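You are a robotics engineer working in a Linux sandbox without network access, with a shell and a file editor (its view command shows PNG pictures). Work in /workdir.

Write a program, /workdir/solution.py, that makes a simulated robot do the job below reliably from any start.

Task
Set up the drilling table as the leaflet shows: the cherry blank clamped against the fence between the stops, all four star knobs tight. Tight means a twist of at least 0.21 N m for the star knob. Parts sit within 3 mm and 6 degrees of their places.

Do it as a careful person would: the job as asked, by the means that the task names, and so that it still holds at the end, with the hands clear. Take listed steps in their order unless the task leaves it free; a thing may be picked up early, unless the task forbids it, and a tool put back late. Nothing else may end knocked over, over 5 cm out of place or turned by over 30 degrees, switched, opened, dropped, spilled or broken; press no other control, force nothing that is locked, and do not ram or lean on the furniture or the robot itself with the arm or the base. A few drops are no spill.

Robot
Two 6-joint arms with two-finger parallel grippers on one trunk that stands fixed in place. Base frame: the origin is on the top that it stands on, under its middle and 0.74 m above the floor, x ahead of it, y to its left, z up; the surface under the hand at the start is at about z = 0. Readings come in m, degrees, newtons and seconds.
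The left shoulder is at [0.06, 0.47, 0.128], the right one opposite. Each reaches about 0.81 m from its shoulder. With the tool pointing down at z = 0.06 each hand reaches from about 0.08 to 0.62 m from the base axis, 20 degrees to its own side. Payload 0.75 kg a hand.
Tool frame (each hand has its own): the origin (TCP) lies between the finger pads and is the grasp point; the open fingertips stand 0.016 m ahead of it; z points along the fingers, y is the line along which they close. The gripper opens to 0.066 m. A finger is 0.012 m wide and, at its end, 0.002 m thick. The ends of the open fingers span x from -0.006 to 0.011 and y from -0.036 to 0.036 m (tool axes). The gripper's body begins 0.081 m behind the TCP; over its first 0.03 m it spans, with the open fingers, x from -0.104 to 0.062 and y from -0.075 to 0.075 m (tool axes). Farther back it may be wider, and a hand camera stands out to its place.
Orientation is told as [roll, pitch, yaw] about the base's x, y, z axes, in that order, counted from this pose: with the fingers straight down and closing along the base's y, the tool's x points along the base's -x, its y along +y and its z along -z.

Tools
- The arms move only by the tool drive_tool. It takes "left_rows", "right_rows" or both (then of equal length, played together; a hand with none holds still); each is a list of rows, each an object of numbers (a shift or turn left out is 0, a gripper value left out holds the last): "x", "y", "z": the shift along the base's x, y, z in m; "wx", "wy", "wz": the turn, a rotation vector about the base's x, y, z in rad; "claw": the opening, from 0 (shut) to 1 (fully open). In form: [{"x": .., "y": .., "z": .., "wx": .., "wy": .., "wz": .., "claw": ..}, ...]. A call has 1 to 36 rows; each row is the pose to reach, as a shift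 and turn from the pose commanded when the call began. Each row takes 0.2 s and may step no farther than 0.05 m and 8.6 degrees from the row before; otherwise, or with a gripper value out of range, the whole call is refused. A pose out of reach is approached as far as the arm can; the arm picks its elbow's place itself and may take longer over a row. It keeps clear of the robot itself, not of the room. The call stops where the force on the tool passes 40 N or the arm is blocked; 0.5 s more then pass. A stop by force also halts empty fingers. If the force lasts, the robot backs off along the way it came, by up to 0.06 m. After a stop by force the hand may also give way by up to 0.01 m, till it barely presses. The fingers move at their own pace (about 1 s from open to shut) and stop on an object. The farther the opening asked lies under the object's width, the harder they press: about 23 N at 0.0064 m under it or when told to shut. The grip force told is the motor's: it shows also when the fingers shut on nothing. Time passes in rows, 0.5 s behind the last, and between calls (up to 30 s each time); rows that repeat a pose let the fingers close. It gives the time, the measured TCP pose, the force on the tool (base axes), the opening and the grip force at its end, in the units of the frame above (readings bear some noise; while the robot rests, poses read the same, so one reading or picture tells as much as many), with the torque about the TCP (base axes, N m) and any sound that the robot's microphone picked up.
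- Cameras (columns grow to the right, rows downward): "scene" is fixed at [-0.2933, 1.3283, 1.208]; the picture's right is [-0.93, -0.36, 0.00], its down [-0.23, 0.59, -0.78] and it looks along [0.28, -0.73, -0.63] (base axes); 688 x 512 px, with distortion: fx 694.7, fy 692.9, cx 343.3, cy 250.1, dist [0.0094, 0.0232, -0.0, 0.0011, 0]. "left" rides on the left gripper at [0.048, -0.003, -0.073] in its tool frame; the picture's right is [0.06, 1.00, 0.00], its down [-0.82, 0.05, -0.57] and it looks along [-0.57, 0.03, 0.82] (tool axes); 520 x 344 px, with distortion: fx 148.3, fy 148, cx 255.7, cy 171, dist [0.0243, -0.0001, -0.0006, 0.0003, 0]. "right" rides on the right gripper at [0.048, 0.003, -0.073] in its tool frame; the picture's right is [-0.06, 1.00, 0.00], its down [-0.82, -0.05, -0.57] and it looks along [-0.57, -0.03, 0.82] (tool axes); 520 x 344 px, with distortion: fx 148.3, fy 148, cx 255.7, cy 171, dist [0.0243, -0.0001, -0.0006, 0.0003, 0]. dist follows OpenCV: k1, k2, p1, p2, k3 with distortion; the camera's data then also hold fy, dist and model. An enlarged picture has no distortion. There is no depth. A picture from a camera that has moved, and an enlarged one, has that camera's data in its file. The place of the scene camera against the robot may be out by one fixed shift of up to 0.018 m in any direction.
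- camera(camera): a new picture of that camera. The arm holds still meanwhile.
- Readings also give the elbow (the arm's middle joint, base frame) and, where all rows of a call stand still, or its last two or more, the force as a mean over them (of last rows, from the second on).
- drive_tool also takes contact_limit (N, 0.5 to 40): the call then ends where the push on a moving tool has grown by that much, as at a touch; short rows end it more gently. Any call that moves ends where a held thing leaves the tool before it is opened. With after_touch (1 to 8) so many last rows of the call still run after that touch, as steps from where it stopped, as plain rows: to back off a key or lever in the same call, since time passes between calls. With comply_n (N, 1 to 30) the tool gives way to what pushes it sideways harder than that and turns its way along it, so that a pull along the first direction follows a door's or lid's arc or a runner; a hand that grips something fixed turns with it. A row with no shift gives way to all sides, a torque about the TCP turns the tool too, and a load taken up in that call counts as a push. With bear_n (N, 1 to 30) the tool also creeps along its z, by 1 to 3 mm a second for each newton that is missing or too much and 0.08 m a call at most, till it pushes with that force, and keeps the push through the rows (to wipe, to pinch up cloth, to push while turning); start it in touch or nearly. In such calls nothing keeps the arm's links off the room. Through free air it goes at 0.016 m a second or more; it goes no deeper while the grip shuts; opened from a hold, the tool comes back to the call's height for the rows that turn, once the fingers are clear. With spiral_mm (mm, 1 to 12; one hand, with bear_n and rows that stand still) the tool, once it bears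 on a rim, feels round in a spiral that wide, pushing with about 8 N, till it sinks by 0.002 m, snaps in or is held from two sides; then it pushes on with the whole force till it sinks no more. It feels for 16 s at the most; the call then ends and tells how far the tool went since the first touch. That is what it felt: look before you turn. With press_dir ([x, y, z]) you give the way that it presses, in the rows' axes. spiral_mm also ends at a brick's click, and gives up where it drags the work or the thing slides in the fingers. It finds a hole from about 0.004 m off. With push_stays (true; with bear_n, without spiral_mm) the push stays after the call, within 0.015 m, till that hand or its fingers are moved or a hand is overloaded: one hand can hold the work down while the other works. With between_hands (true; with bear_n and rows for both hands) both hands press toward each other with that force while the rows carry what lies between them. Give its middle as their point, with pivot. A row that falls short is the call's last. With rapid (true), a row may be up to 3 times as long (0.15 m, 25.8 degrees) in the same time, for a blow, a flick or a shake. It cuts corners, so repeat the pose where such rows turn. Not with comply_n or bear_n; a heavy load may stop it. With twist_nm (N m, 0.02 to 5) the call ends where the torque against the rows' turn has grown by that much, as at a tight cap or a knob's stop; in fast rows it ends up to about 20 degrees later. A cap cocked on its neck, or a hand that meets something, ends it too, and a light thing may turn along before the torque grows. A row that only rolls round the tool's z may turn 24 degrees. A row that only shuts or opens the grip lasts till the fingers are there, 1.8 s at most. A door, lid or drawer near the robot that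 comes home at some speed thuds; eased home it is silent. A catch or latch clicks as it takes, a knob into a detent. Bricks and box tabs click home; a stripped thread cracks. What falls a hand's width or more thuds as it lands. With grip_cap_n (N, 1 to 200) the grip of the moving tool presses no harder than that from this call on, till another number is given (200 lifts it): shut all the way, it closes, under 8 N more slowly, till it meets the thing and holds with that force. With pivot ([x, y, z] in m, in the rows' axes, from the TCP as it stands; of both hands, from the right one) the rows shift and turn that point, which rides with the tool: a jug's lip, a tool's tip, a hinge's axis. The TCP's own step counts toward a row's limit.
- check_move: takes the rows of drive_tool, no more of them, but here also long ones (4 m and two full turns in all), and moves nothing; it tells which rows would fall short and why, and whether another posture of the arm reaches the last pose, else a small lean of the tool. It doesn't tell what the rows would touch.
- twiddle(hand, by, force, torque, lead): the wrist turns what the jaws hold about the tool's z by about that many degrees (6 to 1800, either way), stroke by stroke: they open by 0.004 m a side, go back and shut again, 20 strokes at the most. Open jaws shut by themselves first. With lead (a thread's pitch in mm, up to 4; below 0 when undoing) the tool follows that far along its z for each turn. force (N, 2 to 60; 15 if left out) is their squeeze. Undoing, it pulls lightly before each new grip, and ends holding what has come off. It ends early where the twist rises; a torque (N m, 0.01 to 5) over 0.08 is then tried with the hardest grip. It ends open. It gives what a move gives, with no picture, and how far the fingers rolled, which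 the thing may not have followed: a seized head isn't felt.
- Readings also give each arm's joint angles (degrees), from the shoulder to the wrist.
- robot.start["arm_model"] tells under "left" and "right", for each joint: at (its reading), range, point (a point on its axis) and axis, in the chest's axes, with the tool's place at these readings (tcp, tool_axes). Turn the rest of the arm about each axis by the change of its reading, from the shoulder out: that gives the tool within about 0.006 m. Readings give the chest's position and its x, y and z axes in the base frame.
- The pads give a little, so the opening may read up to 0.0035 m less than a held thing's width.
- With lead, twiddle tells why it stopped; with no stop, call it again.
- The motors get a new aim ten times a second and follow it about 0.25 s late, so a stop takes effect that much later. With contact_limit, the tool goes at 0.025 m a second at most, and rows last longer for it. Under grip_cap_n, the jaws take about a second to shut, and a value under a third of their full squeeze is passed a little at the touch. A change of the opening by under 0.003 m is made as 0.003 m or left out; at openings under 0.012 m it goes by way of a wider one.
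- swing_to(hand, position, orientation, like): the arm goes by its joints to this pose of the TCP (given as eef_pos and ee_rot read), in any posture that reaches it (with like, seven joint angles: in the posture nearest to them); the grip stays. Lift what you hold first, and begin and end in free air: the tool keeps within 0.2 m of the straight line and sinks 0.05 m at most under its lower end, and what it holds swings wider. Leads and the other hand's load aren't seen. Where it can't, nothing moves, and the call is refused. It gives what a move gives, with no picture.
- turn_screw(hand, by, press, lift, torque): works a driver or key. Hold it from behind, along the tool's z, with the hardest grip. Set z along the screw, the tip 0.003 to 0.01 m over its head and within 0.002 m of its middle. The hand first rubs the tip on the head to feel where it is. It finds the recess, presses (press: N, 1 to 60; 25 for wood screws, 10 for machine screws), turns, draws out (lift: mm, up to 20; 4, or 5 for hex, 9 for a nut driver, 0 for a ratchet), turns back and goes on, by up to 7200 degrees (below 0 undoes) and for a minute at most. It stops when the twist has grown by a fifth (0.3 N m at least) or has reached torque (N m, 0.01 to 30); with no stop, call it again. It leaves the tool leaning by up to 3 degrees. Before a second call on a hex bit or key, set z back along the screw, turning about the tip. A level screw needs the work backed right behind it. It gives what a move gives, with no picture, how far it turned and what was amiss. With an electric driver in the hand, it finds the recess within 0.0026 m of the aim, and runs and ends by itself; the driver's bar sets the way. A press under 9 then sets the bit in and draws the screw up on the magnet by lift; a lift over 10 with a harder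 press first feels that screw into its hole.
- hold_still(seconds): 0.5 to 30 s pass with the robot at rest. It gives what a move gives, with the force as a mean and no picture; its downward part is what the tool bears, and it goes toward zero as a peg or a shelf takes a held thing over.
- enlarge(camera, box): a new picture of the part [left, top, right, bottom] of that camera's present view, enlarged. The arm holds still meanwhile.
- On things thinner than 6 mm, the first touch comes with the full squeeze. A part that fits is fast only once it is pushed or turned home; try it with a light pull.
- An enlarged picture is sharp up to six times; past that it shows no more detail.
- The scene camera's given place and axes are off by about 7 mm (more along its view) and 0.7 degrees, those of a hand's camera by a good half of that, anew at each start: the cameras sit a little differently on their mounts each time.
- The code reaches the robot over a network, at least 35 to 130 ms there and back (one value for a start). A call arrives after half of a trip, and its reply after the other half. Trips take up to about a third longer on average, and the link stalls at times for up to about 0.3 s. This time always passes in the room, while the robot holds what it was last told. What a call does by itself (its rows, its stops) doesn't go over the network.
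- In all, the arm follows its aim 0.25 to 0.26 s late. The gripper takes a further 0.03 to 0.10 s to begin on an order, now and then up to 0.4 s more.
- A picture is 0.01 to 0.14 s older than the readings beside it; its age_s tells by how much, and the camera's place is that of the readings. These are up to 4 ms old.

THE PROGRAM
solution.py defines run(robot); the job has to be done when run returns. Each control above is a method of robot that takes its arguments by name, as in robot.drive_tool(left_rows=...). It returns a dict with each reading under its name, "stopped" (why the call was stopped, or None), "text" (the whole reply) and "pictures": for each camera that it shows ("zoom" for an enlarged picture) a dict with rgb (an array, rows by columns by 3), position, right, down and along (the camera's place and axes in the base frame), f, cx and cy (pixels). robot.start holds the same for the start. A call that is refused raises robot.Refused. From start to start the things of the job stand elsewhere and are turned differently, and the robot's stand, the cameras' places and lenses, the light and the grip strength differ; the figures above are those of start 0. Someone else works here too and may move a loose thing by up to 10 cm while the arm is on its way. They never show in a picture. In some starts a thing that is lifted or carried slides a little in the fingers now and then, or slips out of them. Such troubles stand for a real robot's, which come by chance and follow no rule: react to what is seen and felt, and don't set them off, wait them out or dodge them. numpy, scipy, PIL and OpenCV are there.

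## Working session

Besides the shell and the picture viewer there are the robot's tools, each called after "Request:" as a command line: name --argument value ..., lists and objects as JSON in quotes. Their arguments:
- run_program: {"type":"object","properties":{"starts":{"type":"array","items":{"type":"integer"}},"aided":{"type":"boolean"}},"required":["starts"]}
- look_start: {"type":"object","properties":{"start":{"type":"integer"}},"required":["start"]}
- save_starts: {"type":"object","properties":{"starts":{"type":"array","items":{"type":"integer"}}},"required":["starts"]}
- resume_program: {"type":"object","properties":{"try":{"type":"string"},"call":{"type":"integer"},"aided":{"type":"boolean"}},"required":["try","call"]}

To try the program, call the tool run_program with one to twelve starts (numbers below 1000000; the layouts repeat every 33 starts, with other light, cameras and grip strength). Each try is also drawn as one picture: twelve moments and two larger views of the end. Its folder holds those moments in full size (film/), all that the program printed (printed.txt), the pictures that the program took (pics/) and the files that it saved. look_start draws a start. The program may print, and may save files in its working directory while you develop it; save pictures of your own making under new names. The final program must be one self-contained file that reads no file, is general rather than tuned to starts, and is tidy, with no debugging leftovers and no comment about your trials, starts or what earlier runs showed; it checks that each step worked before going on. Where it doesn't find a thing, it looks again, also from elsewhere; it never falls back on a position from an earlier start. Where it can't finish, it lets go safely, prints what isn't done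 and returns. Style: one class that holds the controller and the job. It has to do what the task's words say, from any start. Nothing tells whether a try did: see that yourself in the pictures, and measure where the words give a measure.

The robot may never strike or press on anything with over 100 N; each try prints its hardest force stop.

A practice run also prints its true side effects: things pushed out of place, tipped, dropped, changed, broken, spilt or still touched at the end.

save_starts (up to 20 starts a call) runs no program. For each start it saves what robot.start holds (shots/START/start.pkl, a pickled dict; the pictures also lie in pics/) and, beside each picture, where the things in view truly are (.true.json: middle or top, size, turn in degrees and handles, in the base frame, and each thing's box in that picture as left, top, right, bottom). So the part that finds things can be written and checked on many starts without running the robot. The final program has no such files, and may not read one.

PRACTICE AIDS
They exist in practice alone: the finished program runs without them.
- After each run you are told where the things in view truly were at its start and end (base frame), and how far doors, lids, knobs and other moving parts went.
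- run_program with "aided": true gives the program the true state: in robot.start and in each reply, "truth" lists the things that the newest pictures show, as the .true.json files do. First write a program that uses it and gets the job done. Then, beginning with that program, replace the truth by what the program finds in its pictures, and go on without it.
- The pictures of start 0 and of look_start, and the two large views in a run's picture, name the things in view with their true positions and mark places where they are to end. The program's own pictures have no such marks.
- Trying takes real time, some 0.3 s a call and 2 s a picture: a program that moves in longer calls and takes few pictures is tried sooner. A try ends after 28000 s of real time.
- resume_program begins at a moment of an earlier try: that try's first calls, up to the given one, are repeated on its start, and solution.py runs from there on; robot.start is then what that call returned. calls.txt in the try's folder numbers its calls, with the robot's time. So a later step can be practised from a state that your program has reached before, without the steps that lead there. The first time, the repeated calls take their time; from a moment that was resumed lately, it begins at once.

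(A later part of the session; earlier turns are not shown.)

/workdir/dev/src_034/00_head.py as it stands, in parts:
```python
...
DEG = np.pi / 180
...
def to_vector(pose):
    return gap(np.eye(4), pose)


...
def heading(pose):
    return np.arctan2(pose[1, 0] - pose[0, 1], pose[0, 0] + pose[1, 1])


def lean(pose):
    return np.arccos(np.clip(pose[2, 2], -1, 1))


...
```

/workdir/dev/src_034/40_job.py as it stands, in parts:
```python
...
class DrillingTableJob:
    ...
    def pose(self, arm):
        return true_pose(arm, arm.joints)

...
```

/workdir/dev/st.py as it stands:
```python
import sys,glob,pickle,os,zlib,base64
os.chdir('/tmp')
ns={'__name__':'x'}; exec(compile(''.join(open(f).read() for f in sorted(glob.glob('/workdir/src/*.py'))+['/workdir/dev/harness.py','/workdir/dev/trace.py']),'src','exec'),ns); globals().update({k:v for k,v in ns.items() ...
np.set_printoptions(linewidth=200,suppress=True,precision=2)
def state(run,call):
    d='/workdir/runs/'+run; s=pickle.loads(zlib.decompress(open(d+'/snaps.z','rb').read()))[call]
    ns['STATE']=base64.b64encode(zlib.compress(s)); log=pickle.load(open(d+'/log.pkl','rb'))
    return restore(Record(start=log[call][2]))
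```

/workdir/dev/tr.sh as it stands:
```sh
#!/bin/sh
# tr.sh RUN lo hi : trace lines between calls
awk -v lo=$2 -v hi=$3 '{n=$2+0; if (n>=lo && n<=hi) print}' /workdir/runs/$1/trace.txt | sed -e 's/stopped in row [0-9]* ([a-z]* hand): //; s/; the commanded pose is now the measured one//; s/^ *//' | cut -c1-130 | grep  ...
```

```bash
cd /workdir; cat src/40_job.py
```

```text
# ---------------------------------------------------------------- the job

def make_seat(model, pose, entry=0.0, slack=3.0):
    """Where a part belongs, how many millimetres above that its fit begins, and up to how many it is home."""
    return Record(model=model, poses=alike(model, pose), entry=entry * MM, slack=slack * MM)


def nearest(poses, pose):
    """The one of these poses that is turned most like the other."""
    return min(poses, key=lambda each: norm(gap(each, pose)[3:]))


def sits(part, seat):
    miss = gap(nearest(seat.poses, part.pose), part.pose)
    skew = (11 if part.model is KNOB else 5) * DEG
    return norm(miss[:2]) < 2.8 * MM and abs(miss[2]) < 1.2 * seat.slack and norm(miss[3:]) < skew


class DrillingTableJob:
    """Drives both arms, keeps track of the parts and works through the leaflet."""

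    def __init__(self, robot):
        self.robot = robot
        self.readings = robot.start
        self.arms = [make_arm(robot.start, hand) for hand in ("left", "right")]
        self.table = None
        self.leaflet, self.parts, self.landmarks = [], [], []
        self.busy = self.arms[1]
        for arm in self.arms:
            self.update(arm)
            arm.command = arm.joints + play(arm, arm.joints)[0]

    # ------------------------------------------------------------ moving

    def update(self, arm):
        rough = np.radians(self.readings[arm.name + "_joint angles"])[MOVING]
        exact = backward(arm, read_pose(self.readings, arm.name), rough)
        arm.joints = rough if exact is None else exact
        arm.opening = self.readings[arm.name + "_grip_width"]

    def pose(self, arm):
        return true_pose(arm, arm.joints)

    def send(self, arm, aims, opening=None, **options):
        """Commands these joint angles, each in as few rows as may be; tells whether they all ran."""
        commands = [arm.command]
        for aim in aims:
            commands += short_steps(arm, commands[-1], aim)
        for first in range(1, len(commands), 36):
            chunk = commands[first:first + 36]
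            self.readings = self.robot.drive_tool(**rows_for(arm, chunk, opening), **options)
            arm.command = chunk[-1]
            for each in self.arms:
                self.update(each)
            if self.readings["stopped"] or any("out of reach" in key for key in self.readings):
                middle, half = play(arm, arm.joints)
                arm.command, arm.moves = arm.joints + np.clip(0, middle - half, middle + half), 0
                return False
        return True

    def allows(self, arm, path, opening):
        """Asks the robot whether the arm could follow this path without meeting the robot's own body."""
        commands = lead(arm, path)
        del commands[-5:-1]
        while len(commands) > 36:
            del commands[:len(commands) - 16:2]
        return not any("fall short" in key for key in self.robot.check_move(**rows_for(arm, commands, opening)))

    def drive(self, arm, path, touching=False, **options):
        """Leads the joints through a list of angles; tells whether nothing stopped them."""
        commands = lead(arm, path)
        if "twist_nm" in options:     # a stop by torque takes its axis from the first row, which has to be a plain turn
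            commands[0] = arm.command + (path[0] - arm.joints) / 2
        if not self.send(arm, commands, **options):
            return False
        if not touching:
            arm.moves += 1
            arm.command = arm.command + max(1 / arm.moves, 0.35) * (arm.joints - path[-1])
        return True

    def follow(self, arm, poses, **options):
        """Moves the tool through poses that lie close together."""
        path = path_through(arm, poses, arm.joints)
        return path is not None and self.drive(arm, path, **options)

    def straight(self, arm, goal, stride=0.012, **options):
        return self.follow(arm, line(self.pose(arm), goal, stride), **options)

    def settle(self, arm, goal, tolerance, **options):
        """Moves straight to the goal, and again while the tool ends beside it."""
        for _ in range(4):
            if not self.straight(arm, goal, **options) or norm(gap(self.pose(arm), goal)[:3] * (1, 1, 0.3)) < tolerance:
                return

    def route(self, arm, goal):
        """Joint angles that lead up, across above all low things, and down to the goal.

        Where the leaflet or the robot's stand is in the way, the hand crosses nearer to its shoulder or farther ahead.
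        """
        start, points = self.pose(arm), hand_points(arm.opening, arm.grip, arm.held and arm.held.model)
        up, down, tall = aloft(arm, start, points), aloft(arm, goal, points), ROBOT + self.leaflet
        for retreat, ahead in [(0.0, 0.0)] + [way * step for step in np.arange(0.04, 0.25, 0.04) for way in np.eye(2)]:
            ends = [joints_for(arm, aloft(arm, shift(ahead) @ pose, points, retreat)) for pose in (up, down)]
            if ends[0] is None or ends[1] is None:
                continue
            first, last = (true_pose(arm, joints) for joints in ends)
            count = int(max(norm(gap(first, last)[:3]) / 0.025, np.abs(ends[1] - ends[0]).max() / (5 * DEG))) + 2
            across = [aloft(arm, true_pose(arm, joints), points) for joints in np.linspace(*ends, count)]
            path = path_through(arm, line(start, up, 0.025) + line(up, first, 0.025)[:-1] + across[:-1]
                                + line(last, down, 0.025) + line(down, goal, 0.025), arm.joints)
            if path:
                room = [clearance(carry(true_pose(arm, joints), points), tall) for joints in [arm.joints] + path]
                if min(room) > min(20 * MM, room[0] - 3 * MM, room[-1] - 3 * MM):
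                    return path
        return None

    def call_on(self, arm):
        """Gets the other arm out of this one's way."""
        if self.busy and self.busy is not arm:
            self.park(self.busy)
        arm.trim = np.zeros(6)

    def travel(self, arm, goal, **options):
        """Goes to a pose through free air."""
        self.call_on(arm)
        self.busy, path = arm, self.route(arm, goal)
        return path is not None and self.drive(arm, path, **options)

    def park(self, arm):
        self.travel(arm, tool_pose((0.27, 0.44 * arm.side, 0.24), 0.0))
        self.busy = None

    def claw(self, arm, opening):
        """Eases whatever push the hand has, and then moves the fingers."""
        middle, half = play(arm, arm.joints)
        if np.any(np.abs(arm.command - arm.joints - middle) > 0.5 * half + 0.2 * DEG):
            self.send(arm, [arm.joints + middle])
        self.send(arm, [arm.command], opening)

    # ------------------------------------------------------------ looking

    def eye(self, arm):
        return self.pose(arm) @ from_vector(arm.errors[6:12]) @ arm.mount

    def picture(self, arm):
        view = make_view(self.robot.camera(camera=arm.name)["pictures"][arm.name], self.eye(arm), arm.balance)
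        view.masks = self.masks(arm)
        return view

    def close_up(self, arm, view, points):
        """An enlarged view of these points."""
        pixels = np.clip(project(view, points)[0], 0, view.size)
        half = view.size * np.clip(np.max(np.ptp(pixels, axis=0) / view.size) * 0.62, 0.18, 0.4)
        middle = np.clip((pixels.min(0) + pixels.max(0)) / 2, half, view.size - half)
        reply = self.robot.enlarge(camera=arm.name, box=[int(side) for side in np.r_[middle - half, middle + half]])
        close = make_view(reply["pictures"]["zoom"], view.pose, arm.balance)
        close.masks = view.masks
        return close

    def masks(self, arm):
        return [(finger_model(arm.opening, 1.5), self.pose(arm))] + ROBOT

    def things(self, *without):
        """All that is known to stand on the bench or to be held."""
        for arm in self.arms:
            if arm.held:
                arm.held.pose = self.pose(arm) @ arm.grip
        bodies = [(part.model, part.pose) for part in self.parts if not among(part, without)]
        return bodies + self.leaflet + ([] if among(TABLE, without) else [(TABLE, self.table)])

    # ------------------------------------------------------------ calibrating

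    def find_fingers(self, arm):
        """Learns where the camera sits from where it sees the fingers."""
        tool, fingers = self.pose(arm), [(finger_model(arm.opening), self.pose(arm))]
        wide = self.picture(arm)
        wide.masks = []
        views = [wide, self.close_up(arm, wide, carry(tool, fingers[0][0].points))]
        starts = [start for spread in (4, 8) for start in search(wide, fingers, tool, doubt_of(spread, 0.3), keep=5)]
        fit = max((refine(views, fingers, tool, doubt_of(4.5, 0.3), start=start) for start in starts),
                  key=lambda each: each.share)
        if fit.share > 0.8:
            arm.mount = inverse(tool) @ inverse(fit.move) @ tool @ arm.mount
        return fit.share > 0.8

    def whiten(self, arm, view):
        """Learns the camera's colour cast from the grey bench."""
        hide(view, view.masks)
        colours, shown = seen_from_above(view, GROUND)
        colours = colours[shown > 0]
        tints = tint(colours)
        counts, reds, greens = np.histogram2d(*tints.T, bins=41, range=[(-0.3, 0.3)] * 2,
                                              weights=colours.mean(1) < np.percentile(colours.mean(1), 70))
        red, green = np.unravel_index(cv2.GaussianBlur(counts, (0, 0), 1.5).argmax(), counts.shape)
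        bench = np.median(colours[np.linalg.norm(tints - (reds[red], greens[green]), axis=1) < 0.05], 0)
        arm.balance = arm.balance * bench.mean() / bench

    def learn(self, arm, fit):
        """Corrects the arm's errors by a fit of the table, and trims away what they leave unexplained."""
        before = true_pose(arm, arm.joints) @ from_vector(arm.errors[6:12])
        seen = inverse(fit.move) @ before
        arm.trim = np.zeros(6)
        noise = fit.doubt + doubt_of(0.5, 0.12)
        start = arm.errors
        for _ in range(3):
            rates = error_rates(arm)
            miss = to_vector(inverse(self.pose(arm) @ from_vector(arm.errors[6:12])) @ seen)
            gain = arm.doubt @ rates.T @ np.linalg.inv(rates @ arm.doubt @ rates.T + noise)
            arm.errors = start + gain @ (miss + rates @ (arm.errors - start))
        arm.doubt = arm.doubt - gain @ rates @ arm.doubt
        arm.doubt = (arm.doubt + arm.doubt.T) / 2
        arm.trim = gap(self.pose(arm), seen @ inverse(from_vector(arm.errors[6:12])))

    def sight_table(self, arm, views):
        """Places the hand and its views by the table and by what is fast on it; tells whether that worked."""
        arm.doubt[12:, 12:] += doubt_of((0.3, 0.3, 0), (0, 0, 0.03))     # the table may slide a little
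        bodies = [(TABLE, self.table)] + [(part.model, part.pose) for part in self.landmarks]
        rates, others = error_rates(arm), self.things(TABLE, *self.landmarks)
        for doubt in (doubt_of(1.2, 0.3), doubt_of(6, 1.5)):
            fit = match(views, bodies, self.pose(arm), 4 * rates @ arm.doubt @ rates.T + doubt, others)
            if fit.share > 0.6 and fit.count >= 60:
                break
        else:
            return False
        self.learn(arm, fit)
        for view in views:
            view.pose, view.masks = self.eye(arm), self.masks(arm)
        return True

    def find_table(self, arm):
        """The arm's first sight of the table, which may be anywhere ahead of the robot."""
        for x, y in ((0.33, 0.06), (0.25, 0.02), (0.38, 0.16), (0.25, 0.2), (0.3, -0.03)):
            pose = tool_pose((x, y * arm.side, 0.23), 0.0, 10 * DEG)
            if not (self.travel(arm, pose, opening=FULL_OPENING) and self.find_fingers(arm)):
                continue
            self.whiten(arm, self.picture(arm))
            view = self.picture(arm)
            hide(view, view.masks)
            places = [place for z in np.arange(-45, 46, 15)
                      for place in spot([view], TABLE, TABLE.lyings[0], GROUND + z * MM * Z, [], 2)]
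            places.sort(key=lambda pair: -pair[0])
            fits = [(match([view], [(TABLE, pose)], raised(pose, TOP * MM), doubt_of(10, (4, 4, 3)), enough=1.0), pose)
                    for _, spotted in places[:4] for pose in ways_to_lie(TABLE, spotted)]
            fit, pose = max(fits, key=lambda pair: pair[0].share, default=(None, None))
            if fit and fit.share > 0.78:
                if self.table is None:
                    self.table = flat(*pose[:2, 3], heading(pose))
                self.learn(arm, Record(move=fit.move @ pose @ inverse(self.table), doubt=doubt_of(1, 0.3)))
                return True
        return False

    def calibrate(self, arm):
        """Looks at the table from all round, so that the arm's errors can be told apart."""
        outward = self.table[:2, 3] - arm.shoulder[:2]
        bearing = np.arctan2(outward[1], outward[0])
        views = []
        for back, aside, height, yaw, tilt, roll in ((0.14, 0.0, 0.17, 0, 0, 0), (0.11, 0.07, 0.16, -70, 0, 10),
                                                     (0.12, 0.02, 0.15, -130, -12, 0), (0.20, 0.0, 0.14, 0, 28, -12),
                                                     (0.11, -0.07, 0.16, 70, 0, -10), (0.12, -0.02, 0.15, 130, -12, 0),
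                                                     (0.08, 0.0, 0.14, 0, 15, 12)):
            place = carry(flat(*arm.shoulder[:2], bearing), (min(norm(outward) - back, 0.5), aside, height))
            if self.travel(arm, tool_pose(place, bearing + yaw * DEG, tilt * DEG) @ turn(X, roll * DEG)):
                view = self.picture(arm)
                if self.sight_table(arm, [view]):
                    views.append(view)
        if views and not self.leaflet:
            self.find_leaflet(views)
        if arm is self.arms[0]:
            drift = flat(*arm.errors[12:14], arm.errors[17])
            self.table = inverse(drift) @ self.table
            self.leaflet = [(model, inverse(drift) @ pose) for model, pose in self.leaflet]
            arm.errors[12:] = to_vector(inverse(drift) @ from_vector(arm.errors[12:]))
        return len(views) >= 3

    # ------------------------------------------------------------ finding the parts

    def find_leaflet(self, views):
        """The leaflet's easel stands somewhere behind the table, where the hands have to keep clear of it."""
        views = sorted(views, key=lambda view: -view.pose[0, 2])[:4]
        fits = []
        for y in np.arange(-0.16, 0.17, 0.08):
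            pose = self.table @ shift(0.17, y)
            fits.append(match(views, [(LEAFLET, pose)], pose, doubt_of((30, 35, 1), (0.3, 0.3, 8)), self.things(), 1.0))
            fits[-1].pose = fits[-1].move @ pose
        fit = max(fits, key=lambda each: each.share * min(each.count, 150))
        if fit.share > 0.6:
            self.leaflet = [(LEAFLET, fit.pose)]

    def survey_views(self, arm):
        """Pictures of the arm's side of the bench, from above."""
        views = []
        for bearing, reach, tilt in ((5, 0.27, -28), (60, 0.27, -28), (110, 0.27, -28),
                                     (78, 0.40, -15), (40, 0.40, -15), (5, 0.40, -15),
                                     (15, 0.51, 0), (48, 0.51, 0), (76, 0.51, 0)):
            bearing *= -arm.side * DEG
            for nearer in (0.0, 0.05, 0.1):
                place = carry(flat(*arm.shoulder[:2], bearing), (reach - nearer, 0, 0.2))
                pose = tool_pose(place, bearing, tilt * DEG + nearer * 3)
                if clearance(carry(pose, hand_points(FULL_OPENING)), self.leaflet) > 25 * MM:
                    if self.travel(arm, pose, opening=FULL_OPENING):
                        views.append(self.picture(arm))
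                    break
        return views

    def is_new(self, part, pose):
        """Whether a part seen at this pose is none of the others."""
        others = [(other.model, other.pose) for other in self.parts
                  if other is not part and (among(other.model, (part.model, RACK)) or not other.fitted)]
        return stands_free(part.model, pose, others)

    def sightings(self, views, model, lyings, keep, former):
        """The poses in which the views seem to show parts of this kind, the likeliest first."""
        others, found = self.things(), []
        ground = ground_with(others if len(lyings) > 1 else [(TABLE, self.table)])
        places = [place for lying in lyings for place in spot(views, model, lying, ground, others + ROBOT, keep)]
        for score, pose in places + [(0.2, part.pose) for part in former if part.model is model]:
            fits = [identify([view], model, pose, doubt_of((4, 4, 2), (1, 1, 5)), others)
                    for view in best_views(views, model, pose)[:2]]
            fit = max(fits, key=lambda each: each.share * (each.count > 12))
            if fit.share > (0.6 if len(lyings) == 1 else 0.3):
                found.append((fit.share + score / 2, fit.pose))
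        return [pose for _, pose in sorted(found, key=lambda pair: -pair[0])]

    def take_stock(self, views, upset):
        """Finds anew all parts that are not fitted yet; those of the kind that may have fallen get a close look."""
        former = [part for part in self.parts if not part.fitted]
        self.parts = [part for part in self.parts if part.fitted]
        for view in views:
            hide(view, view.masks + self.things())
        for model, number in sorted(KIT, key=lambda pair: pair[0] is upset):
            missing, tried = number - sum(part.model is model for part in self.parts), []
            lyings = model.lyings if model is upset else model.lyings[:1]
            for pose in self.sightings(views, model, lyings, missing + 4, former) if missing else []:
                part, place = Record(model=model, pose=pose, fitted=model is RACK), carry(pose, model.middle)[:2]
                fresh = self.is_new(part, pose) and all(norm(place - other) > 20 * MM for other in tried)
                if missing and fresh and len(tried) < 8:
                    tried.append(place)
                    if model is not upset or self.look_over(part, self.recognise):
                        self.parts.append(part)
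                        missing -= 1
                        for view in views:
                            hide(view, [(model, part.pose)])

    def survey(self, upset=None):
        arms = sorted(self.arms, key=lambda arm: arm is not self.busy)
        self.take_stock([view for arm in arms for view in self.survey_views(arm)], upset)
```

```bash
cd /workdir; cat src/50_pick.py
```

```text
    # ------------------------------------------------------------ choosing grips

    def options(self, model, poses, rise, *without):
        """The arms and grips that can hold a part at any of these poses, each with its effort."""
        others, found = self.things(*without) + ROBOT, []
        for number, grip in enumerate(grips(model)):
            points = hand_points(grip.opening)
            found += [Record(cost=effort(arm, pose @ grip.tool, rise, points, others), key=(arm.name, number), arm=arm,
                             grip=grip, tool=pose @ grip.tool) for arm in self.arms for pose in poses]
        return sorted((option for option in found if option.cost < np.inf), key=lambda option: option.cost)

    def efforts(self, model, poses, rise, *without):
        """For each arm and grip, the least effort with which it holds a part at one of these poses."""
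        return {option.key: option.cost for option in self.options(model, poses, rise, *without)[::-1]}

    def resting_places(self, model, lying, *taken):
        """Free places where a part can wait for a new grip: within the reach of both arms, or where it has fallen."""
        spots = [self.table @ shift(-165 * MM, y * MM) for y in (0, 90, -90)]
        if model is not FENCE and not toppled(lying.pose):
            spots.insert(0, self.table @ shift(-65 * MM, 0, TOP * MM))
        spots += [shift(*carry(part.pose, model.middle)[:2]) for part in taken if toppled(part.pose)]
        yaws = range(0, 360 if toppled(lying.pose) else 360 // model.symmetry, 30)
        others = self.things(*taken) + ROBOT
        return [pose for pose in (spot @ turn(Z, yaw * DEG) @ lying.pose for spot in spots for yaw in yaws)
                if clearance(carry(raised(pose, 20 * MM), model.points), others) > 12 * MM
                and clearance(carry(raised(pose, 5 * MM), model.points), others) > 4 * MM]

    def halts(self, model, ends, *taken):
        """Resting places, each with the effort from there to the seat for every grip that brings the part there.

        A fallen part may rest in any of its ways to lie, and goes on from each to a better one.
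        """
        found, ahead = [], ends
        for lying in model.lyings if any(toppled(part.pose) for part in taken) else model.lyings[:1]:
            for pose in self.resting_places(model, lying, *taken):
                here = self.efforts(model, alike(model, pose), 45 * MM, *taken)
                onward = 6 + min((here[key] + ahead[key] for key in here if key in ahead), default=np.inf)
                found.append(Record(pose=pose, costs={key: cost + onward for key, cost in here.items()}))
            ahead = {key: cost + AWKWARD for key, cost in ends.items()}
            for halt in found:
                ahead.update({key: cost for key, cost in halt.costs.items() if cost < ahead.get(key, np.inf)})
        return found

    def can_take(self, arm, tool, lift, opening):
        """Whether the arm gets to this pose from above, and back."""
        self.call_on(arm)
        above = withdrawn(tool, lift)
        path = self.route(arm, above)
        dip = path and path_through(arm, line(above, tool, 10 * MM) + line(tool, above, 10 * MM), path[-1])
        return bool(dip) and self.allows(arm, path + dip, opening)

    def plan(self, seat, parts, failed):
        """The easiest way to get one of these parts to the seat, if need be by way of a resting place.

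        failed lists the arms and grips that have let the job down; they count as harder.
        """
        model, parts = seat.model, [part for part in parts if not toppled(part.pose)] or parts[:1]
        taken = parts if len(parts) == 1 else []     # a part that is sure to be taken is in the way of nothing
        ends = {key: 1.5 * cost for key, cost in self.efforts(model, seat.poses, seat.entry + 6 * MM, *taken).items()}
        takes = [(part, take) for part in parts for take in self.options(model, alike(model, part.pose), 45 * MM, part)]

        def plans():
            for part, take in takes:
                cost = take.cost + take.grip.cost
                cost += sum((take.key[0] == key[0]) + 2 * (take.key == key) for key in failed)
                direct = ends.get(take.key, np.inf) + AWKWARD * toppled(part.pose)
                yield Record(cost=cost + direct, part=part, take=take, via=None)
                for halt in halts:
                    yield Record(cost=cost + halt.costs.get(take.key, np.inf), part=part, take=take, via=halt.pose)

        halts, refused = [], []
        for limit in (AWKWARD, 1000):
            for plan in sorted(plans(), key=lambda each: each.cost):
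                take = plan.take
                if plan.cost < limit and not among(take, refused):
                    if self.can_take(take.arm, take.tool, headroom(plan.part, take.tool), take.grip.opening):
                        return plan
                    refused.append(take)
            if takes and not halts:
                halts = self.halts(model, ends, *taken)
        return None

    # ------------------------------------------------------------ picking up

    def views_of(self, arm, model, pose):
        """A wide and a close view of a part; where the table is near, it places the hand first."""
        wide = self.picture(arm)
        views = [wide, self.close_up(arm, wide, carry(pose, model.corners))]
        if covers(TABLE, self.table, pose[:3, 3]):
            self.sight_table(arm, views)
        return views

    def examine(self, arm, part, doubt=doubt_of((4, 4, 2), (1.5, 1.5, 4))):
        """Measures a part from close by; tells whether it is there."""
        fit = identify(self.views_of(arm, part.model, part.pose), part.model, part.pose, doubt, self.things(part))
        if fit.share > 0.4:
            part.pose = fit.pose
        return fit.share > 0.4

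    def recognise(self, arm, part):
        """Finds from close by how a part lies that may have fallen over; tells whether it is there."""
        model, others = part.model, self.things(part)
        views = self.views_of(arm, model, part.pose)
        hide(views[0], views[0].masks + others)
        middle, reach = carry(part.pose, model.middle), int(model.radius / CELL) + 24
        cell = ((middle - GROUND[0, 0]) / CELL).astype(int)
        ground = ground_with(others)[max(cell[0] - reach, 0):cell[0] + reach, max(cell[1] - reach, 0):cell[1] + reach]
        poses = [pose for lying in model.lyings for _, pose in spot(views[:1], model, lying, ground, others, 2)
                 if norm((carry(pose, model.middle) - middle)[:2]) < 15 * MM + model.radius / 2]
        fits = [identify(views, model, pose, doubt_of((4, 4, spread), (spread, spread, 6)), others)
                for pose in [part.pose] + poses for spread in (2, 9)]
        fits = [fit for fit in fits if fit.share > 0.48 and fit.count >= 30
                and self.is_new(part, fit.pose) and rests(model, fit.pose, others)]
        if fits:
            part.pose = likeliest(views[0], model, fits, others).pose
        return bool(fits)

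    def look_over(self, part, look):
        """Looks at a part from above, if need be from several sides; tells whether that found it."""
        middle, points = carry(part.pose, part.model.middle), hand_points(FULL_OPENING)
        others, stations = self.things() + ROBOT, []
        for arm in self.arms:
            bearing = np.arctan2(*(middle - arm.shoulder)[1::-1])
            for yaw in bearing + np.array([0, -60, 60]) * DEG:
                ways = []
                for back, tilt, height in product((0.03, 0.08), (5, 25, -20), (0.075, 0.1, 0.13)):
                    tool = tool_pose(carry(flat(*middle[:2], yaw, middle[2]), (-back, 0, height)), yaw, tilt * DEG)
                    if clearance(carry(tool, points), others) > 15 * MM:
                        cost = effort(arm, tool, 0, points, others) + 40 * (height + back) + 2 * (arm is not self.busy)
                        ways.append((cost, arm, tool))
                stations += sorted(ways, key=lambda way: way[0])[:1]
        stations = sorted((way for way in stations if way[0] < np.inf), key=lambda way: way[0])
        return any(self.travel(arm, tool, opening=FULL_OPENING) and look(arm, part) for _, arm, tool in stations[:2])

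    def find_again(self, part):
        """Looks for a part that may have slipped or tipped: first where it was, then all over the bench."""
        if not self.look_over(part, self.recognise):
            self.survey(part.model)

    def check_grip(self, arm):
        """Measures how the part lies in the fingers; tells whether it is still there."""
        part = arm.held
        if abs(arm.opening - arm.width) > 7 * MM:
            return False
        views = self.views_of(arm, part.model, self.held_pose(arm))
        tool = self.pose(arm)
        fits = []
        for doubt in (doubt_of((3, 1, 3), (1.5, 6, 2)), doubt_of((7, 1, 7), (2, 16, 3))):
            if not fits or fits[0].share < 0.5:
                fits.append(match(views, [(part.model, tool @ arm.grip)], tool @ shift(*PAD - 6 * MM * Z), doubt,
                                  self.things(part), 0.65))
        fit = max(fits, key=lambda each: each.share - 0.1 * (each is not fits[0]))
        if fit.share > 0.2:
            arm.grip = inverse(tool) @ fit.move @ tool @ arm.grip
        return fit.share > 0.2

    def pick(self, plan):
        """Goes to the part, looks at it again and lifts it; tells whether the hand holds it."""
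        part, arm, grip, lift = plan.part, plan.take.arm, plan.take.grip, headroom(plan.part, plan.take.tool)
        if not self.travel(arm, withdrawn(plan.take.tool, lift), opening=grip.opening):
            return False
        if not self.examine(arm, part):
            self.survey(part.model)
            return False
        tool = nearest([pose @ grip.tool for pose in alike(part.model, part.pose)], plan.take.tool)
        change = gap(plan.take.tool, tool)
        if norm(change[:3]) > 12 * MM or norm(change[3:]) > 12 * DEG:
            return False
        self.settle(arm, withdrawn(tool, lift - 14 * MM), 1.5 * MM)
        self.straight(arm, tool, 6 * MM)
        if norm(gap(self.pose(arm), tool)[:3]) > 2.5 * MM:
            self.straight(arm, tool, touching=True)
        if norm(gap(self.pose(arm), tool)[:3]) < 6 * MM:
            self.claw(arm, 0.0)
            arm.held, arm.width, arm.source = part, grip.width, Record(tool=tool, pose=tool @ inverse(grip.tool))
            arm.grip = inverse(grip.tool @ shift(*(inverse(tool) @ self.pose(arm))[:3, 3] * (1, 0, 1)))
            if abs(arm.opening - grip.width) < 7 * MM:
                self.straight(arm, withdrawn(tool, 35 * MM))
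                if self.check_grip(arm):
                    return True
                if abs(arm.opening - grip.width) < 7 * MM:
                    self.straight(arm, tool)
            arm.held, part.pose = None, arm.source.pose
            self.claw(arm, grip.opening)
        self.straight(arm, withdrawn(tool, lift))
        self.find_again(part)
        return False

    # ------------------------------------------------------------ putting down

    def held_pose(self, arm):
        return self.pose(arm) @ arm.grip

    def approach(self, arm, seat):
        """Carries the held part to just above the seat, by sight; gives the pose that it is to sink to."""
        points, others = hand_points(arm.width + 10 * MM), self.things(arm.held)
        goal = min(seat.poses,
                   key=lambda pose: effort(arm, pose @ inverse(arm.grip), seat.entry + 6 * MM, points, others))
        if not self.travel(arm, raised(goal, seat.entry + 9 * MM) @ inverse(arm.grip)):
            return None
        for _ in range(2):
            if not self.check_grip(arm):
                return None
            self.settle(arm, raised(goal, seat.entry + 4 * MM) @ inverse(arm.grip), 0.9 * MM)
        return goal

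    def height(self, arm, goal):
        return gap(goal, self.held_pose(arm))[2]

    def lower(self, arm, goal, level):
        """Lowers the held part, in steps too short to press hard, to this height; tells whether it got there."""
        left, stalls = self.height(arm, goal), 0
        while left > level + 0.5 * MM and stalls < (1 if left < level + 2.5 * MM else 2):
            step = 4.5 * MM if level else np.clip(left - 10 * MM, 4.5 * MM, 10 * MM)
            aim = raised(goal, max(left - step, level - 3 * MM))
            if not self.straight(arm, aim @ inverse(arm.grip), step / 2, touching=True):
                return False
            before, left = left, self.height(arm, goal)
            stalls = stalls + 1 if before - left < 1.2 * MM else 0
        return left < level + 2.5 * MM

    def feel(self, arm, goal, size):
        """Slides the held part round a spiral while it rests lightly, so that it drops into its fit."""
        centre, twist = raised(goal, self.height(arm, goal) - 2 * MM), min(size / arm.held.model.radius, 3 * DEG)
        poses = []
        for angle in np.linspace(0, 6 * np.pi, 29):
            swell = min(angle / (3 * np.pi), 1, 6 - angle / np.pi)
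            sway = np.array([size * np.cos(angle), size * np.sin(angle), twist * np.sin(1.6 * angle)])
            poses.append(slid(centre, *swell * sway))
        self.follow(arm, [pose @ inverse(arm.grip) for pose in poses], touching=True)

    def sink(self, arm, seat, goal):
        """Brings the held part through the mouth of its seat and home; tells whether it is seen to sit there."""
        spread = np.array([0.6, 2.0 if seat.model is FENCE else 0.6]) * MM     # it is least sure along its length
        for attempt in range(7):
            if joints_for(arm, goal @ inverse(arm.grip)) is None:     # it has turned too far in the fingers
                break
            aim = slid(goal, *spread * np.sqrt(attempt) * (np.cos(2.4 * attempt), np.sin(2.4 * attempt)))
            for level in [seat.entry - 5 * MM] * int(10 * MM < seat.entry < self.height(arm, goal) + 5 * MM) + [0]:
                if not self.lower(arm, aim, level):
                    self.feel(arm, aim, (2.0 + 0.3 * attempt) * MM)
                    self.lower(arm, aim, level)
                if not self.check_grip(arm):
                    return False
                tilt = lean(inverse(goal) @ self.held_pose(arm))
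                if self.height(arm, goal) > level + seat.slack or tilt > 4 * DEG:
                    break
            else:
                return True
            clear = min(self.height(arm, goal) + 4 * MM + tilt * arm.held.model.radius, seat.entry + 6 * MM)
            self.straight(arm, raised(self.pose(arm), max(clear - self.height(arm, goal), 3 * MM)), touching=True)
            self.settle(arm, raised(aim, clear) @ inverse(arm.grip), 1.2 * MM, touching=clear < seat.entry + 3 * MM)
        return False

    def let_go(self, arm):
        """Opens the fingers and draws them off the part."""
        part, tool = arm.held, self.pose(arm)
        part.pose, arm.held = tool @ arm.grip, None
        self.claw(arm, max(arm.width, arm.opening) + (16 if part.model is KNOB else 9) * MM)
        self.straight(arm, withdrawn(tool, headroom(part, tool)))

    def put_back(self, arm):
        """Sets down by touch alone whatever the fingers still hold.

        It goes back where it came from: as it lay, or else as the hand stood then. Failing both, it goes straight down.
        """
        if arm.opening > 4 * MM:
            model, source = arm.held.model, arm.source
            askew = standing_on(carry(source.pose, model.corners)[:, 2].min(), model, source.tool @ arm.grip)
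            for goal in (source.pose, askew):
                if self.travel(arm, raised(goal, 30 * MM) @ inverse(arm.grip)):
                    break
            else:
                goal = standing_on(0.0, model, self.held_pose(arm))
            self.lower(arm, goal, 0)
        self.let_go(arm)

    def deliver(self, plan, seat):
        """Takes a part to the seat, or to the plan's resting place; tells whether all went as planned."""
        part, arm = plan.part, plan.take.arm
        if not self.pick(plan):
            return False
        seat = seat if plan.via is None else make_seat(part.model, plan.via)
        goal = self.approach(arm, seat)
        sunk = goal is not None and self.sink(arm, seat, goal)
        lost = arm.opening < 4 * MM
        if sunk:
            self.let_go(arm)
        else:
            self.put_back(arm)
        if lost:
            self.survey(part.model)
        elif toppled(part.pose) or not self.examine(arm, part):
            self.find_again(part)
        elif sunk and not sits(part, seat):     # it may only have been seen at too flat an angle
            self.look_over(part, self.examine)
        return sunk and (plan.via is not None or sits(part, seat))

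    def install(self, seat):
        """Fits one of the loose parts into the seat; gives that part."""
        failed, searches = [], 0
        for _ in range(18):
            parts = [part for part in self.parts if part.model is seat.model and not part.fitted]
            for part in parts:
                if sits(part, seat):
                    part.fitted = True
                    return part
            on_table = [part for part in parts if covers(TABLE, self.table, carry(part.pose, part.model.middle))]
            plan = self.plan(seat, on_table or parts, failed)
            if plan is None:
                searches += 1
                if searches > 3:
                    break
                self.survey(seat.model)
            elif not self.deliver(plan, seat):
                failed.append(plan.take.key)
        raise RuntimeError(f"the {seat.model.name} is not in its place")
```

```bash
cd /workdir; sh dev/tr.sh 041_start163 495 560 | cut -c1-200 | head -70; cat > dev/h1.py <<'E'
exec(open('/workdir/dev/st.py').read())
job=state('041_start163',591)
print(to_vector(job.table)*[1000,1000,1000,57,57,57])
for p in job.parts: print(p.model.name,p.fitted,p.pose[:3,3]*1000,heading(p.pose)/DEG, lean(p.pose)/DEG)
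for m,p in job.leaflet: print('leaflet',p[:3,3]*1000,heading(p)/DEG)
E
python3 dev/h1.py
```

```text
follow 495-495 True l z110.6 err 0.2 0.3 -0.0 0.0 0.0 0.1 F [-4, 2, -4]
follow 496-496 True l z103.0 err 0.6 -0.5 -0.5 0.1 0.2 -0.1 F [5, -4, 1]
follow 497-497 True l z98.0 err 0.1 -0.0 1.0 -0.1 0.1 -0.0 F [-4, 3, -4]
follow 498-498 True l z94.5 err 0.3 -0.2 0.0 -0.1 -0.0 0.1 F [1, 0, -2]
follow 499-499 True l z90.0 err 0.6 -0.3 3.0 -0.2 -0.1 0.1 F [-1, 0, 1]
m 501 drilling table 0.91 513 -0.1 0.0 0.1 -0.0 -0.1 -0.1
m 501 stop block 0.86 285 -0.0 0.0 -0.0 -0.0 0.2 -0.1
check_grip 500-501 True 70.9 134.7 30.2 -0.2 0.2 0.2
claw 502-502 39.0 -> 39.5 0.1 N
follow 503-503 True l z126.2 err 0.5 -0.1 1.1 -0.1 -0.2 0.1 F [2, -1, 0]
let_go 502-503 None
examine 504-505 True stop block 0.90 70.8 134.6 30.1 -0.2 0.3 0.2
allows 506-506 True 259.2 341.3 58.0 22.0 -178.5 -3.1
plan 506-506 cherry blank cost 2.6 left at [259.0, 343.0, 21.0] slant 2 via None
travel 507-507 True l z58.0 err 0.1 0.6 0.2 0.0 0.1 0.2 F [1, -1, -3]
examine 508-509 False cherry blank 0.00 -40.2 288.4 -0.2 1.7 -1.5 105.0
survey 510-550 ['arm', 'arm', 'riser', 'riser', 'knob', 'knob', 'blank@10']
pick 507-550 False
deliver 507-550 False
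plan 551-550 none
survey 551-591 ['arm', 'arm', 'riser', 'riser', 'knob', 'knob', 'blank@10']
[291.76  53.62   0.     0.     0.    -0.9 ]
maple fence True [362.5   52.27  30.  ] -0.8290313997358568 0.0005178599927179657
rack True [ 173.16 -183.22   -0.05] -0.914274239017803 0.35183297831123067
stop block True [360.38 -83.68  30.15] -0.83064988704845 0.5543471159426767
stop block True [364.64 187.09  30.1 ] -0.7518792763267836 0.359693437197662
backer insert True [311.53  52.88  13.26] -0.7964128878114135 1.8547418997789333
star knob True [361.84 123.31  77.73] 178.289267103979 1.6488088455821084
star knob True [359.53 -18.7   76.76] -165.32312870568074 1.507718197907238
hold-down arm False [ 399.78 -294.34   -2.06] -33.50051652577054 0.9328073697292663
hold-down arm False [ 276.96 -244.71   -1.52] -55.79067518079138 1.2680721093070673
walnut riser False [ 398.47 -162.62    0.38] 26.28874903985491 0.8465338772048394
walnut riser False [ 279.28 -363.35   -0.63] -4.70570666969923 0.0974293294832991
star knob False [ 184.69 -350.01    1.13] -1.578314409512046 0.08436698340320985
star knob False [  83.66 -225.84    1.63] -0.2980960035635318 0.4052264749364486
cherry blank False [321.67 388.79  -4.85] 105.84906464018408 10.106255192380354
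leaflet [466.32 106.33   3.07] 9.881543489310753
```

View /workdir/runs/041_start163/film/11_1741s.png

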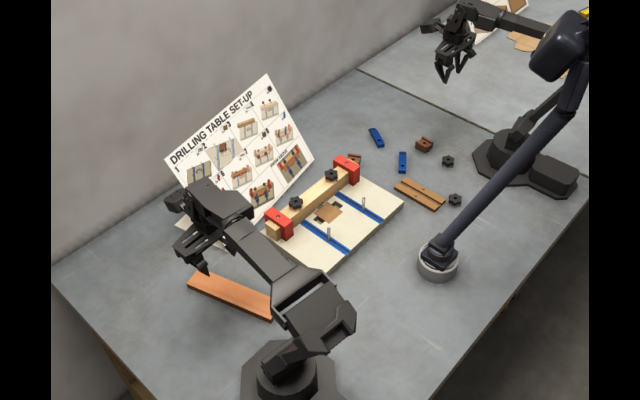

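```bash
cd /workdir; cat src/20_vision.py
```

```text
# ---------------------------------------------------------------- matching models to pictures

CHANNELS = np.array([[1 / 3, 1 / 3, 1 / 3], [0.7, 0.0, -0.7], [0.4, -0.8, 0.4]], np.float32)


def make_view(picture, pose, balance=1.0):
    """A picture without distortion, as brightness and two colour channels, with its camera's pose."""
    rgb, f = np.ascontiguousarray(picture["rgb"]), picture["f"]
    centre, valid = np.array([picture["cx"], picture["cy"]], float), np.ones(rgb.shape[:2], np.uint8)
    if "dist" in picture:
        lens = np.array([[f, 0, centre[0]], [0, picture["fy"], centre[1]], [0, 0, 1]])
        ideal = np.array([[f, 0, centre[0]], [0, f, centre[1]], [0, 0, 1]])
        maps = cv2.initUndistortRectifyMap(lens, np.asarray(picture["dist"], float), None, ideal,
                                           rgb.shape[1::-1], cv2.CV_32FC1)
        rgb = cv2.remap(rgb, *maps, cv2.INTER_CUBIC, borderMode=cv2.BORDER_REPLICATE)
        valid = cv2.remap(valid, *maps, cv2.INTER_NEAREST)
    rgb = (rgb * balance).astype(np.float32)
    return Record(rgb=rgb, image=rgb @ CHANNELS.T, f=f, centre=centre, size=np.array(rgb.shape[1::-1]),
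                  valid=cv2.erode(valid, np.ones((9, 9), np.uint8), borderValue=0) > 0, pose=pose,
                  reach=9.0, masks=[])


def project(view, points):
    """Pixels and depths of points."""
    local = carry(inverse(view.pose), points)
    depth = np.maximum(local[..., 2], 5 * MM)
    return view.f * local[..., :2] / depth[..., None] + view.centre, local[..., 2]


def rays(view, pixels):
    local = np.concatenate([(pixels - view.centre) / view.f, np.ones_like(pixels[..., :1])], -1)
    return unit(local @ view.pose[:3, :3].T)


def inside(view, pixels):
    index = np.clip(pixels, 0, view.size - 1).astype(int)
    return view.valid[index[..., 1], index[..., 0]]


def sample(image, pixels):
    """Interpolated values at a rows x columns x 2 array of pixels."""
    return cv2.remap(image, pixels.astype(np.float32), None, cv2.INTER_LINEAR, borderMode=cv2.BORDER_REPLICATE)


def cast(bodies, origin, directions):
    """What rays meet first: distance, expected colour, doubt in its brightness, and which body."""
    count = len(directions)
    distance, owner = np.full(count, np.inf), np.full(count, -1)
    colour, doubt = np.tile(np.array(BENCH[:3], float), (count, 1)), np.full(count, BENCH[3])
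    normal = np.tile(Z, (count, 1))
    for number, (model, pose) in enumerate(bodies):
        start, ways = carry(inverse(pose), origin), directions @ pose[:3, :3]
        offset = model.middle - start
        if not np.any(offset @ offset - (ways @ offset) ** 2 < model.radius ** 2):
            continue
        for piece in model.solids:
            offset = piece.middle - start
            near = np.flatnonzero(offset @ offset - (ways @ offset) ** 2 < piece.radius ** 2)
            if not len(near):
                continue
            rate = ways[near] @ piece.planes[:, :3].T
            reach = -(piece.planes[:, :3] @ start + piece.planes[:, 3]) / np.where(rate == 0, 1e-12, rate)
            entries = np.where(rate < 0, reach, -np.inf)
            entry = entries.max(1)
            hit = (entry < np.where(rate >= 0, reach, np.inf).min(1)) & (entry > 0) & (entry < distance[near])
            near = near[hit]
            distance[near], owner[near] = entry[hit], number
            colour[near], doubt[near] = piece.colour[:3], piece.colour[3]
            normal[near] = piece.planes[entries[hit].argmax(1), :3] @ pose[:3, :3].T
    upward = np.clip(normal[:, 2], 0, 1)
    return Record(distance=distance, owner=owner, normal=normal, doubt=doubt + 0.3 * (1 - upward),
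                  colour=colour * (0.45 + 0.55 * upward)[:, None])


def clearance(points, bodies):
    """How far the nearest of these points lies from the bodies, up to 3 cm; below zero inside one."""
    least = 30 * MM
    for model, pose in bodies:
        local = carry(inverse(pose), points)
        if np.linalg.norm(local - model.middle, axis=1).min() < model.radius + least:
            for piece in model.solids:
                least = min(least, (local @ piece.planes[:, :3].T + piece.planes[:, 3]).max(1).min())
    return least


def tint(colour):
    """Colour without brightness."""
    channels = (np.asarray(colour, float) + 6) @ CHANNELS.T
    return channels[..., 1:] / channels[..., :1]


def visible_edges(view, bodies, others=(), spacing=4.0):
    """The edge points of bodies that the view shows, with the contrast to expect across each."""
    eye = view.pose[:3, 3]
    points, tangents, steps = [], [], []
    for model, pose in bodies:
        own, along = model.points, model.tangents
        local = carry(inverse(pose), eye)
        for x, y, radius, low, high in model.rods:
            side = unit(np.cross(Z, local - (x, y, 0))) * radius
            line = np.array([[x, y, z] for z in np.arange(low + EDGE_STEP / 2, high - 2 * MM, EDGE_STEP)])
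            own = np.vstack([own, line + side, line - side])
            along = np.vstack([along, np.tile(Z, (2 * len(line), 1))])
        points.append(carry(pose, own))
        tangents.append(along @ pose[:3, :3].T)
        steps.append(np.arange(len(own)))
    points, tangents, steps = np.vstack(points), np.vstack(tangents), np.concatenate(steps)
    pixels, depth = project(view, points)
    run = project(view, points + EDGE_STEP * tangents)[0] - pixels
    length = np.maximum(np.linalg.norm(run, axis=1), 1e-6)
    keep = (depth > 0.02) & inside(view, pixels) & (steps * 0.618034 % 1 < length / spacing)
    points, pixels, run = points[keep], pixels[keep], unit(run[keep])
    normals = np.c_[-run[:, 1], run[:, 0]]
    everything = list(bodies) + list(others) + view.masks
    reach = np.linalg.norm(points - eye, axis=1)
    seen = cast(everything, eye, unit(points - eye)).distance > reach - 0.8 * MM
    points, pixels, normals = points[seen], pixels[seen], normals[seen]
    ahead, behind = (cast(everything, eye, rays(view, pixels + side * normals)) for side in (1.5, -1.5))
    change = (ahead.colour - behind.colour) @ CHANNELS.T
    hue = tint(ahead.colour) - tint(behind.colour)
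    ratio = np.abs(np.log(ahead.colour.mean(1) / behind.colour.mean(1)))
    sure = ratio > np.hypot(ahead.doubt, behind.doubt)
    coloured = np.linalg.norm(hue, axis=1) > 0.22
    contrast = np.where(coloured[:, None], np.c_[np.zeros(len(hue)), unit(hue)], X)
    contrast = unit(np.where(sure[:, None], unit(change) + 0.7 * coloured[:, None] * contrast, contrast))
    real = (ratio > 0.02) | coloured | (np.sum(ahead.normal * behind.normal, 1) < 0.95)
    real &= np.maximum(ahead.doubt, behind.doubt) < MASK[3]
    return Record(points=points[real], pixels=pixels[real], normals=normals[real], contrast=contrast[real],
                  signed=(sure | coloured)[real])


def pixel_rates(view, points, normals, frame):
    """How fast edge points cross their edges in the picture as the frame shifts and turns."""
    local = carry(inverse(view.pose), points)
    across = np.c_[normals, -np.sum(normals * local[:, :2], 1) / local[:, 2]] * (view.f / local[:, 2:])
    across = across @ view.pose[:3, :3].T @ frame[:3, :3]
    return np.c_[across, np.cross(carry(inverse(frame), points), across)]


def edge_peaks(view, edges, reach):
    """Places and strengths (0 to 1) of the contrast steps on a line across each edge point."""
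    offsets = np.arange(-reach - 2, reach + 3.0)
    lines = edges.pixels[:, None] + offsets[:, None] * edges.normals[:, None]
    along = (edges.normals[:, ::-1] * (1, -1))[:, None]
    profile = sum(sample(view.image, lines + side * along) for side in (-2, -1, 0, 1, 2)) / 5
    slope = np.einsum("nkc,nc->nk", gaussian_filter1d(profile, 0.9, axis=1, order=1), edges.contrast)
    slope = np.where(edges.signed[:, None], slope, np.abs(slope))
    before, here, after = slope[:, :-2], slope[:, 1:-1], slope[:, 2:]
    peak = (here > before) & (here >= after) & (here > 1.0)
    places = offsets[1:-1] + np.where(peak, 0.5 * (before - after) / np.minimum(before - 2 * here + after, -1e-6), 0)
    return places, np.where(peak, here ** 2 / (here ** 2 + 3.0 ** 2), 0.0)


def refine(views, bodies, frame, doubt, others=(), start=np.eye(4), reaches=(8, 4, 3)):
    """Moves rigidly joined bodies onto their edges in the views.

    doubt is the covariance of their place, along and about the axes of frame. The result holds the
    move, the share of their edges that was found, and the doubt that remains.
    """
    total, prior = to_vector(inverse(frame) @ start @ frame), np.linalg.inv(doubt)
    result = Record(move=start, share=0.0, count=0, doubt=doubt)
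    for reach in reaches:
        found = []
        for view in views:
            edges = visible_edges(view, [(model, result.move @ pose) for model, pose in bodies], others)
            if len(edges.points) >= 8:
                found.append((pixel_rates(view, edges.points, edges.normals, result.move @ frame),
                              *edge_peaks(view, edges, reach)))
        if not found:
            return Record(move=start, share=0.0, count=0, doubt=doubt)
        rates, places, strengths = map(np.concatenate, zip(*found))
        rows, step = np.arange(len(places)), np.zeros(6)
        noise = 0.5 ** 2 * max(len(rows) / 25, 1)
        for width in np.geomspace(reach / 1.5, 0.8, 8):
            votes = strengths * np.exp(-0.5 * ((places - (rates @ step)[:, None]) / width) ** 2)
            best = votes.argmax(1)
            weights = votes[rows, best] / noise
            information = rates.T @ (weights[:, None] * rates) + prior
            step = np.linalg.solve(information, rates.T @ (weights * places[rows, best]) - prior @ total)
        total = to_vector(from_vector(total) @ from_vector(step))
        result = Record(move=frame @ from_vector(total) @ inverse(frame), share=float(votes[rows, best].mean()),
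                        count=len(rows), doubt=np.linalg.inv(information))
    return result


def edge_scores(view, edges, pixels, blur):
    """How well the edges, drawn at each of many sets of pixels, lie on contrast in the view."""
    smooth = cv2.GaussianBlur(view.image, (0, 0), blur)
    gradients = [cv2.Sobel(smooth, cv2.CV_32F, *way, scale=blur / 8) for way in ((1, 0), (0, 1))]
    across, down = (np.einsum("hnc,nc->hn", sample(gradient, pixels), edges.contrast) for gradient in gradients)
    slope = across * edges.normals[:, 0] + down * edges.normals[:, 1]
    stray = np.abs(across * edges.normals[:, 1] - down * edges.normals[:, 0])
    slope = np.maximum(np.where(edges.signed, slope, np.abs(slope)) - stray, 0)
    return np.mean(inside(view, pixels) * slope ** 2 / (slope ** 2 + 4.0 ** 2), 1)


def search(view, bodies, frame, doubt, others=(), keep=3):
    """The best few of many trial moves, drawn from the doubt and then from around the best."""
    edges = visible_edges(view, bodies, others)
    if len(edges.points) < 12:
        return []
    chosen = slice(None, None, len(edges.points) // 140 + 1)
    edges = Record(**{name: value[chosen] for name, value in vars(edges).items()})
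    local = carry(inverse(frame), edges.points)
    spread = np.random.default_rng(0).standard_normal((1500, 6)) @ np.linalg.cholesky(doubt).T
    steps = 1.2 * spread
    for blur, narrowing in ((4.0, 0.35), (2.0, 0.0)):
        points = local @ Rotation.from_rotvec(steps[:, 3:]).as_matrix().transpose(0, 2, 1) + steps[:, None, :3]
        pixels = project(view, carry(frame, points))[0]
        scores, found = edge_scores(view, edges, pixels, blur), []
        while len(found) < (2 * keep if narrowing else keep) and (not found or scores.max() > 0):
            found.append(scores.argmax())
            scores[np.linalg.norm(pixels - pixels[found[-1]], axis=2).mean(1) < 1.5 * blur] = 0
        steps = np.resize(steps[found], spread.shape) + narrowing * spread
    return [frame @ from_vector(step) @ inverse(frame) for step in steps[:len(found)]]


def match(views, bodies, frame, doubt, others=(), enough=0.8):
    """The best fit of the bodies within the doubt; the first view is the widest."""
    def merit(other):
        step = to_vector(inverse(frame) @ other.move @ frame)
        return other.share * min(other.count / max(fit.count, 30), 1) - 0.008 * step @ np.linalg.solve(doubt, step)

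    fit = refine(views[:1], bodies, frame, doubt, others)
    if fit.share < enough:
        fit = max([fit] + [refine(views[:1], bodies, frame, doubt, others, start, (5, 3))
                           for start in search(views[0], bodies, frame, doubt, others)], key=merit)
    if len(views) > 1:     # the wide view alone may mislead about a small thing, so all views also begin afresh
        fit = max((refine(views, bodies, frame, doubt, others, start) for start in (fit.move, np.eye(4))), key=merit)
    return fit
```

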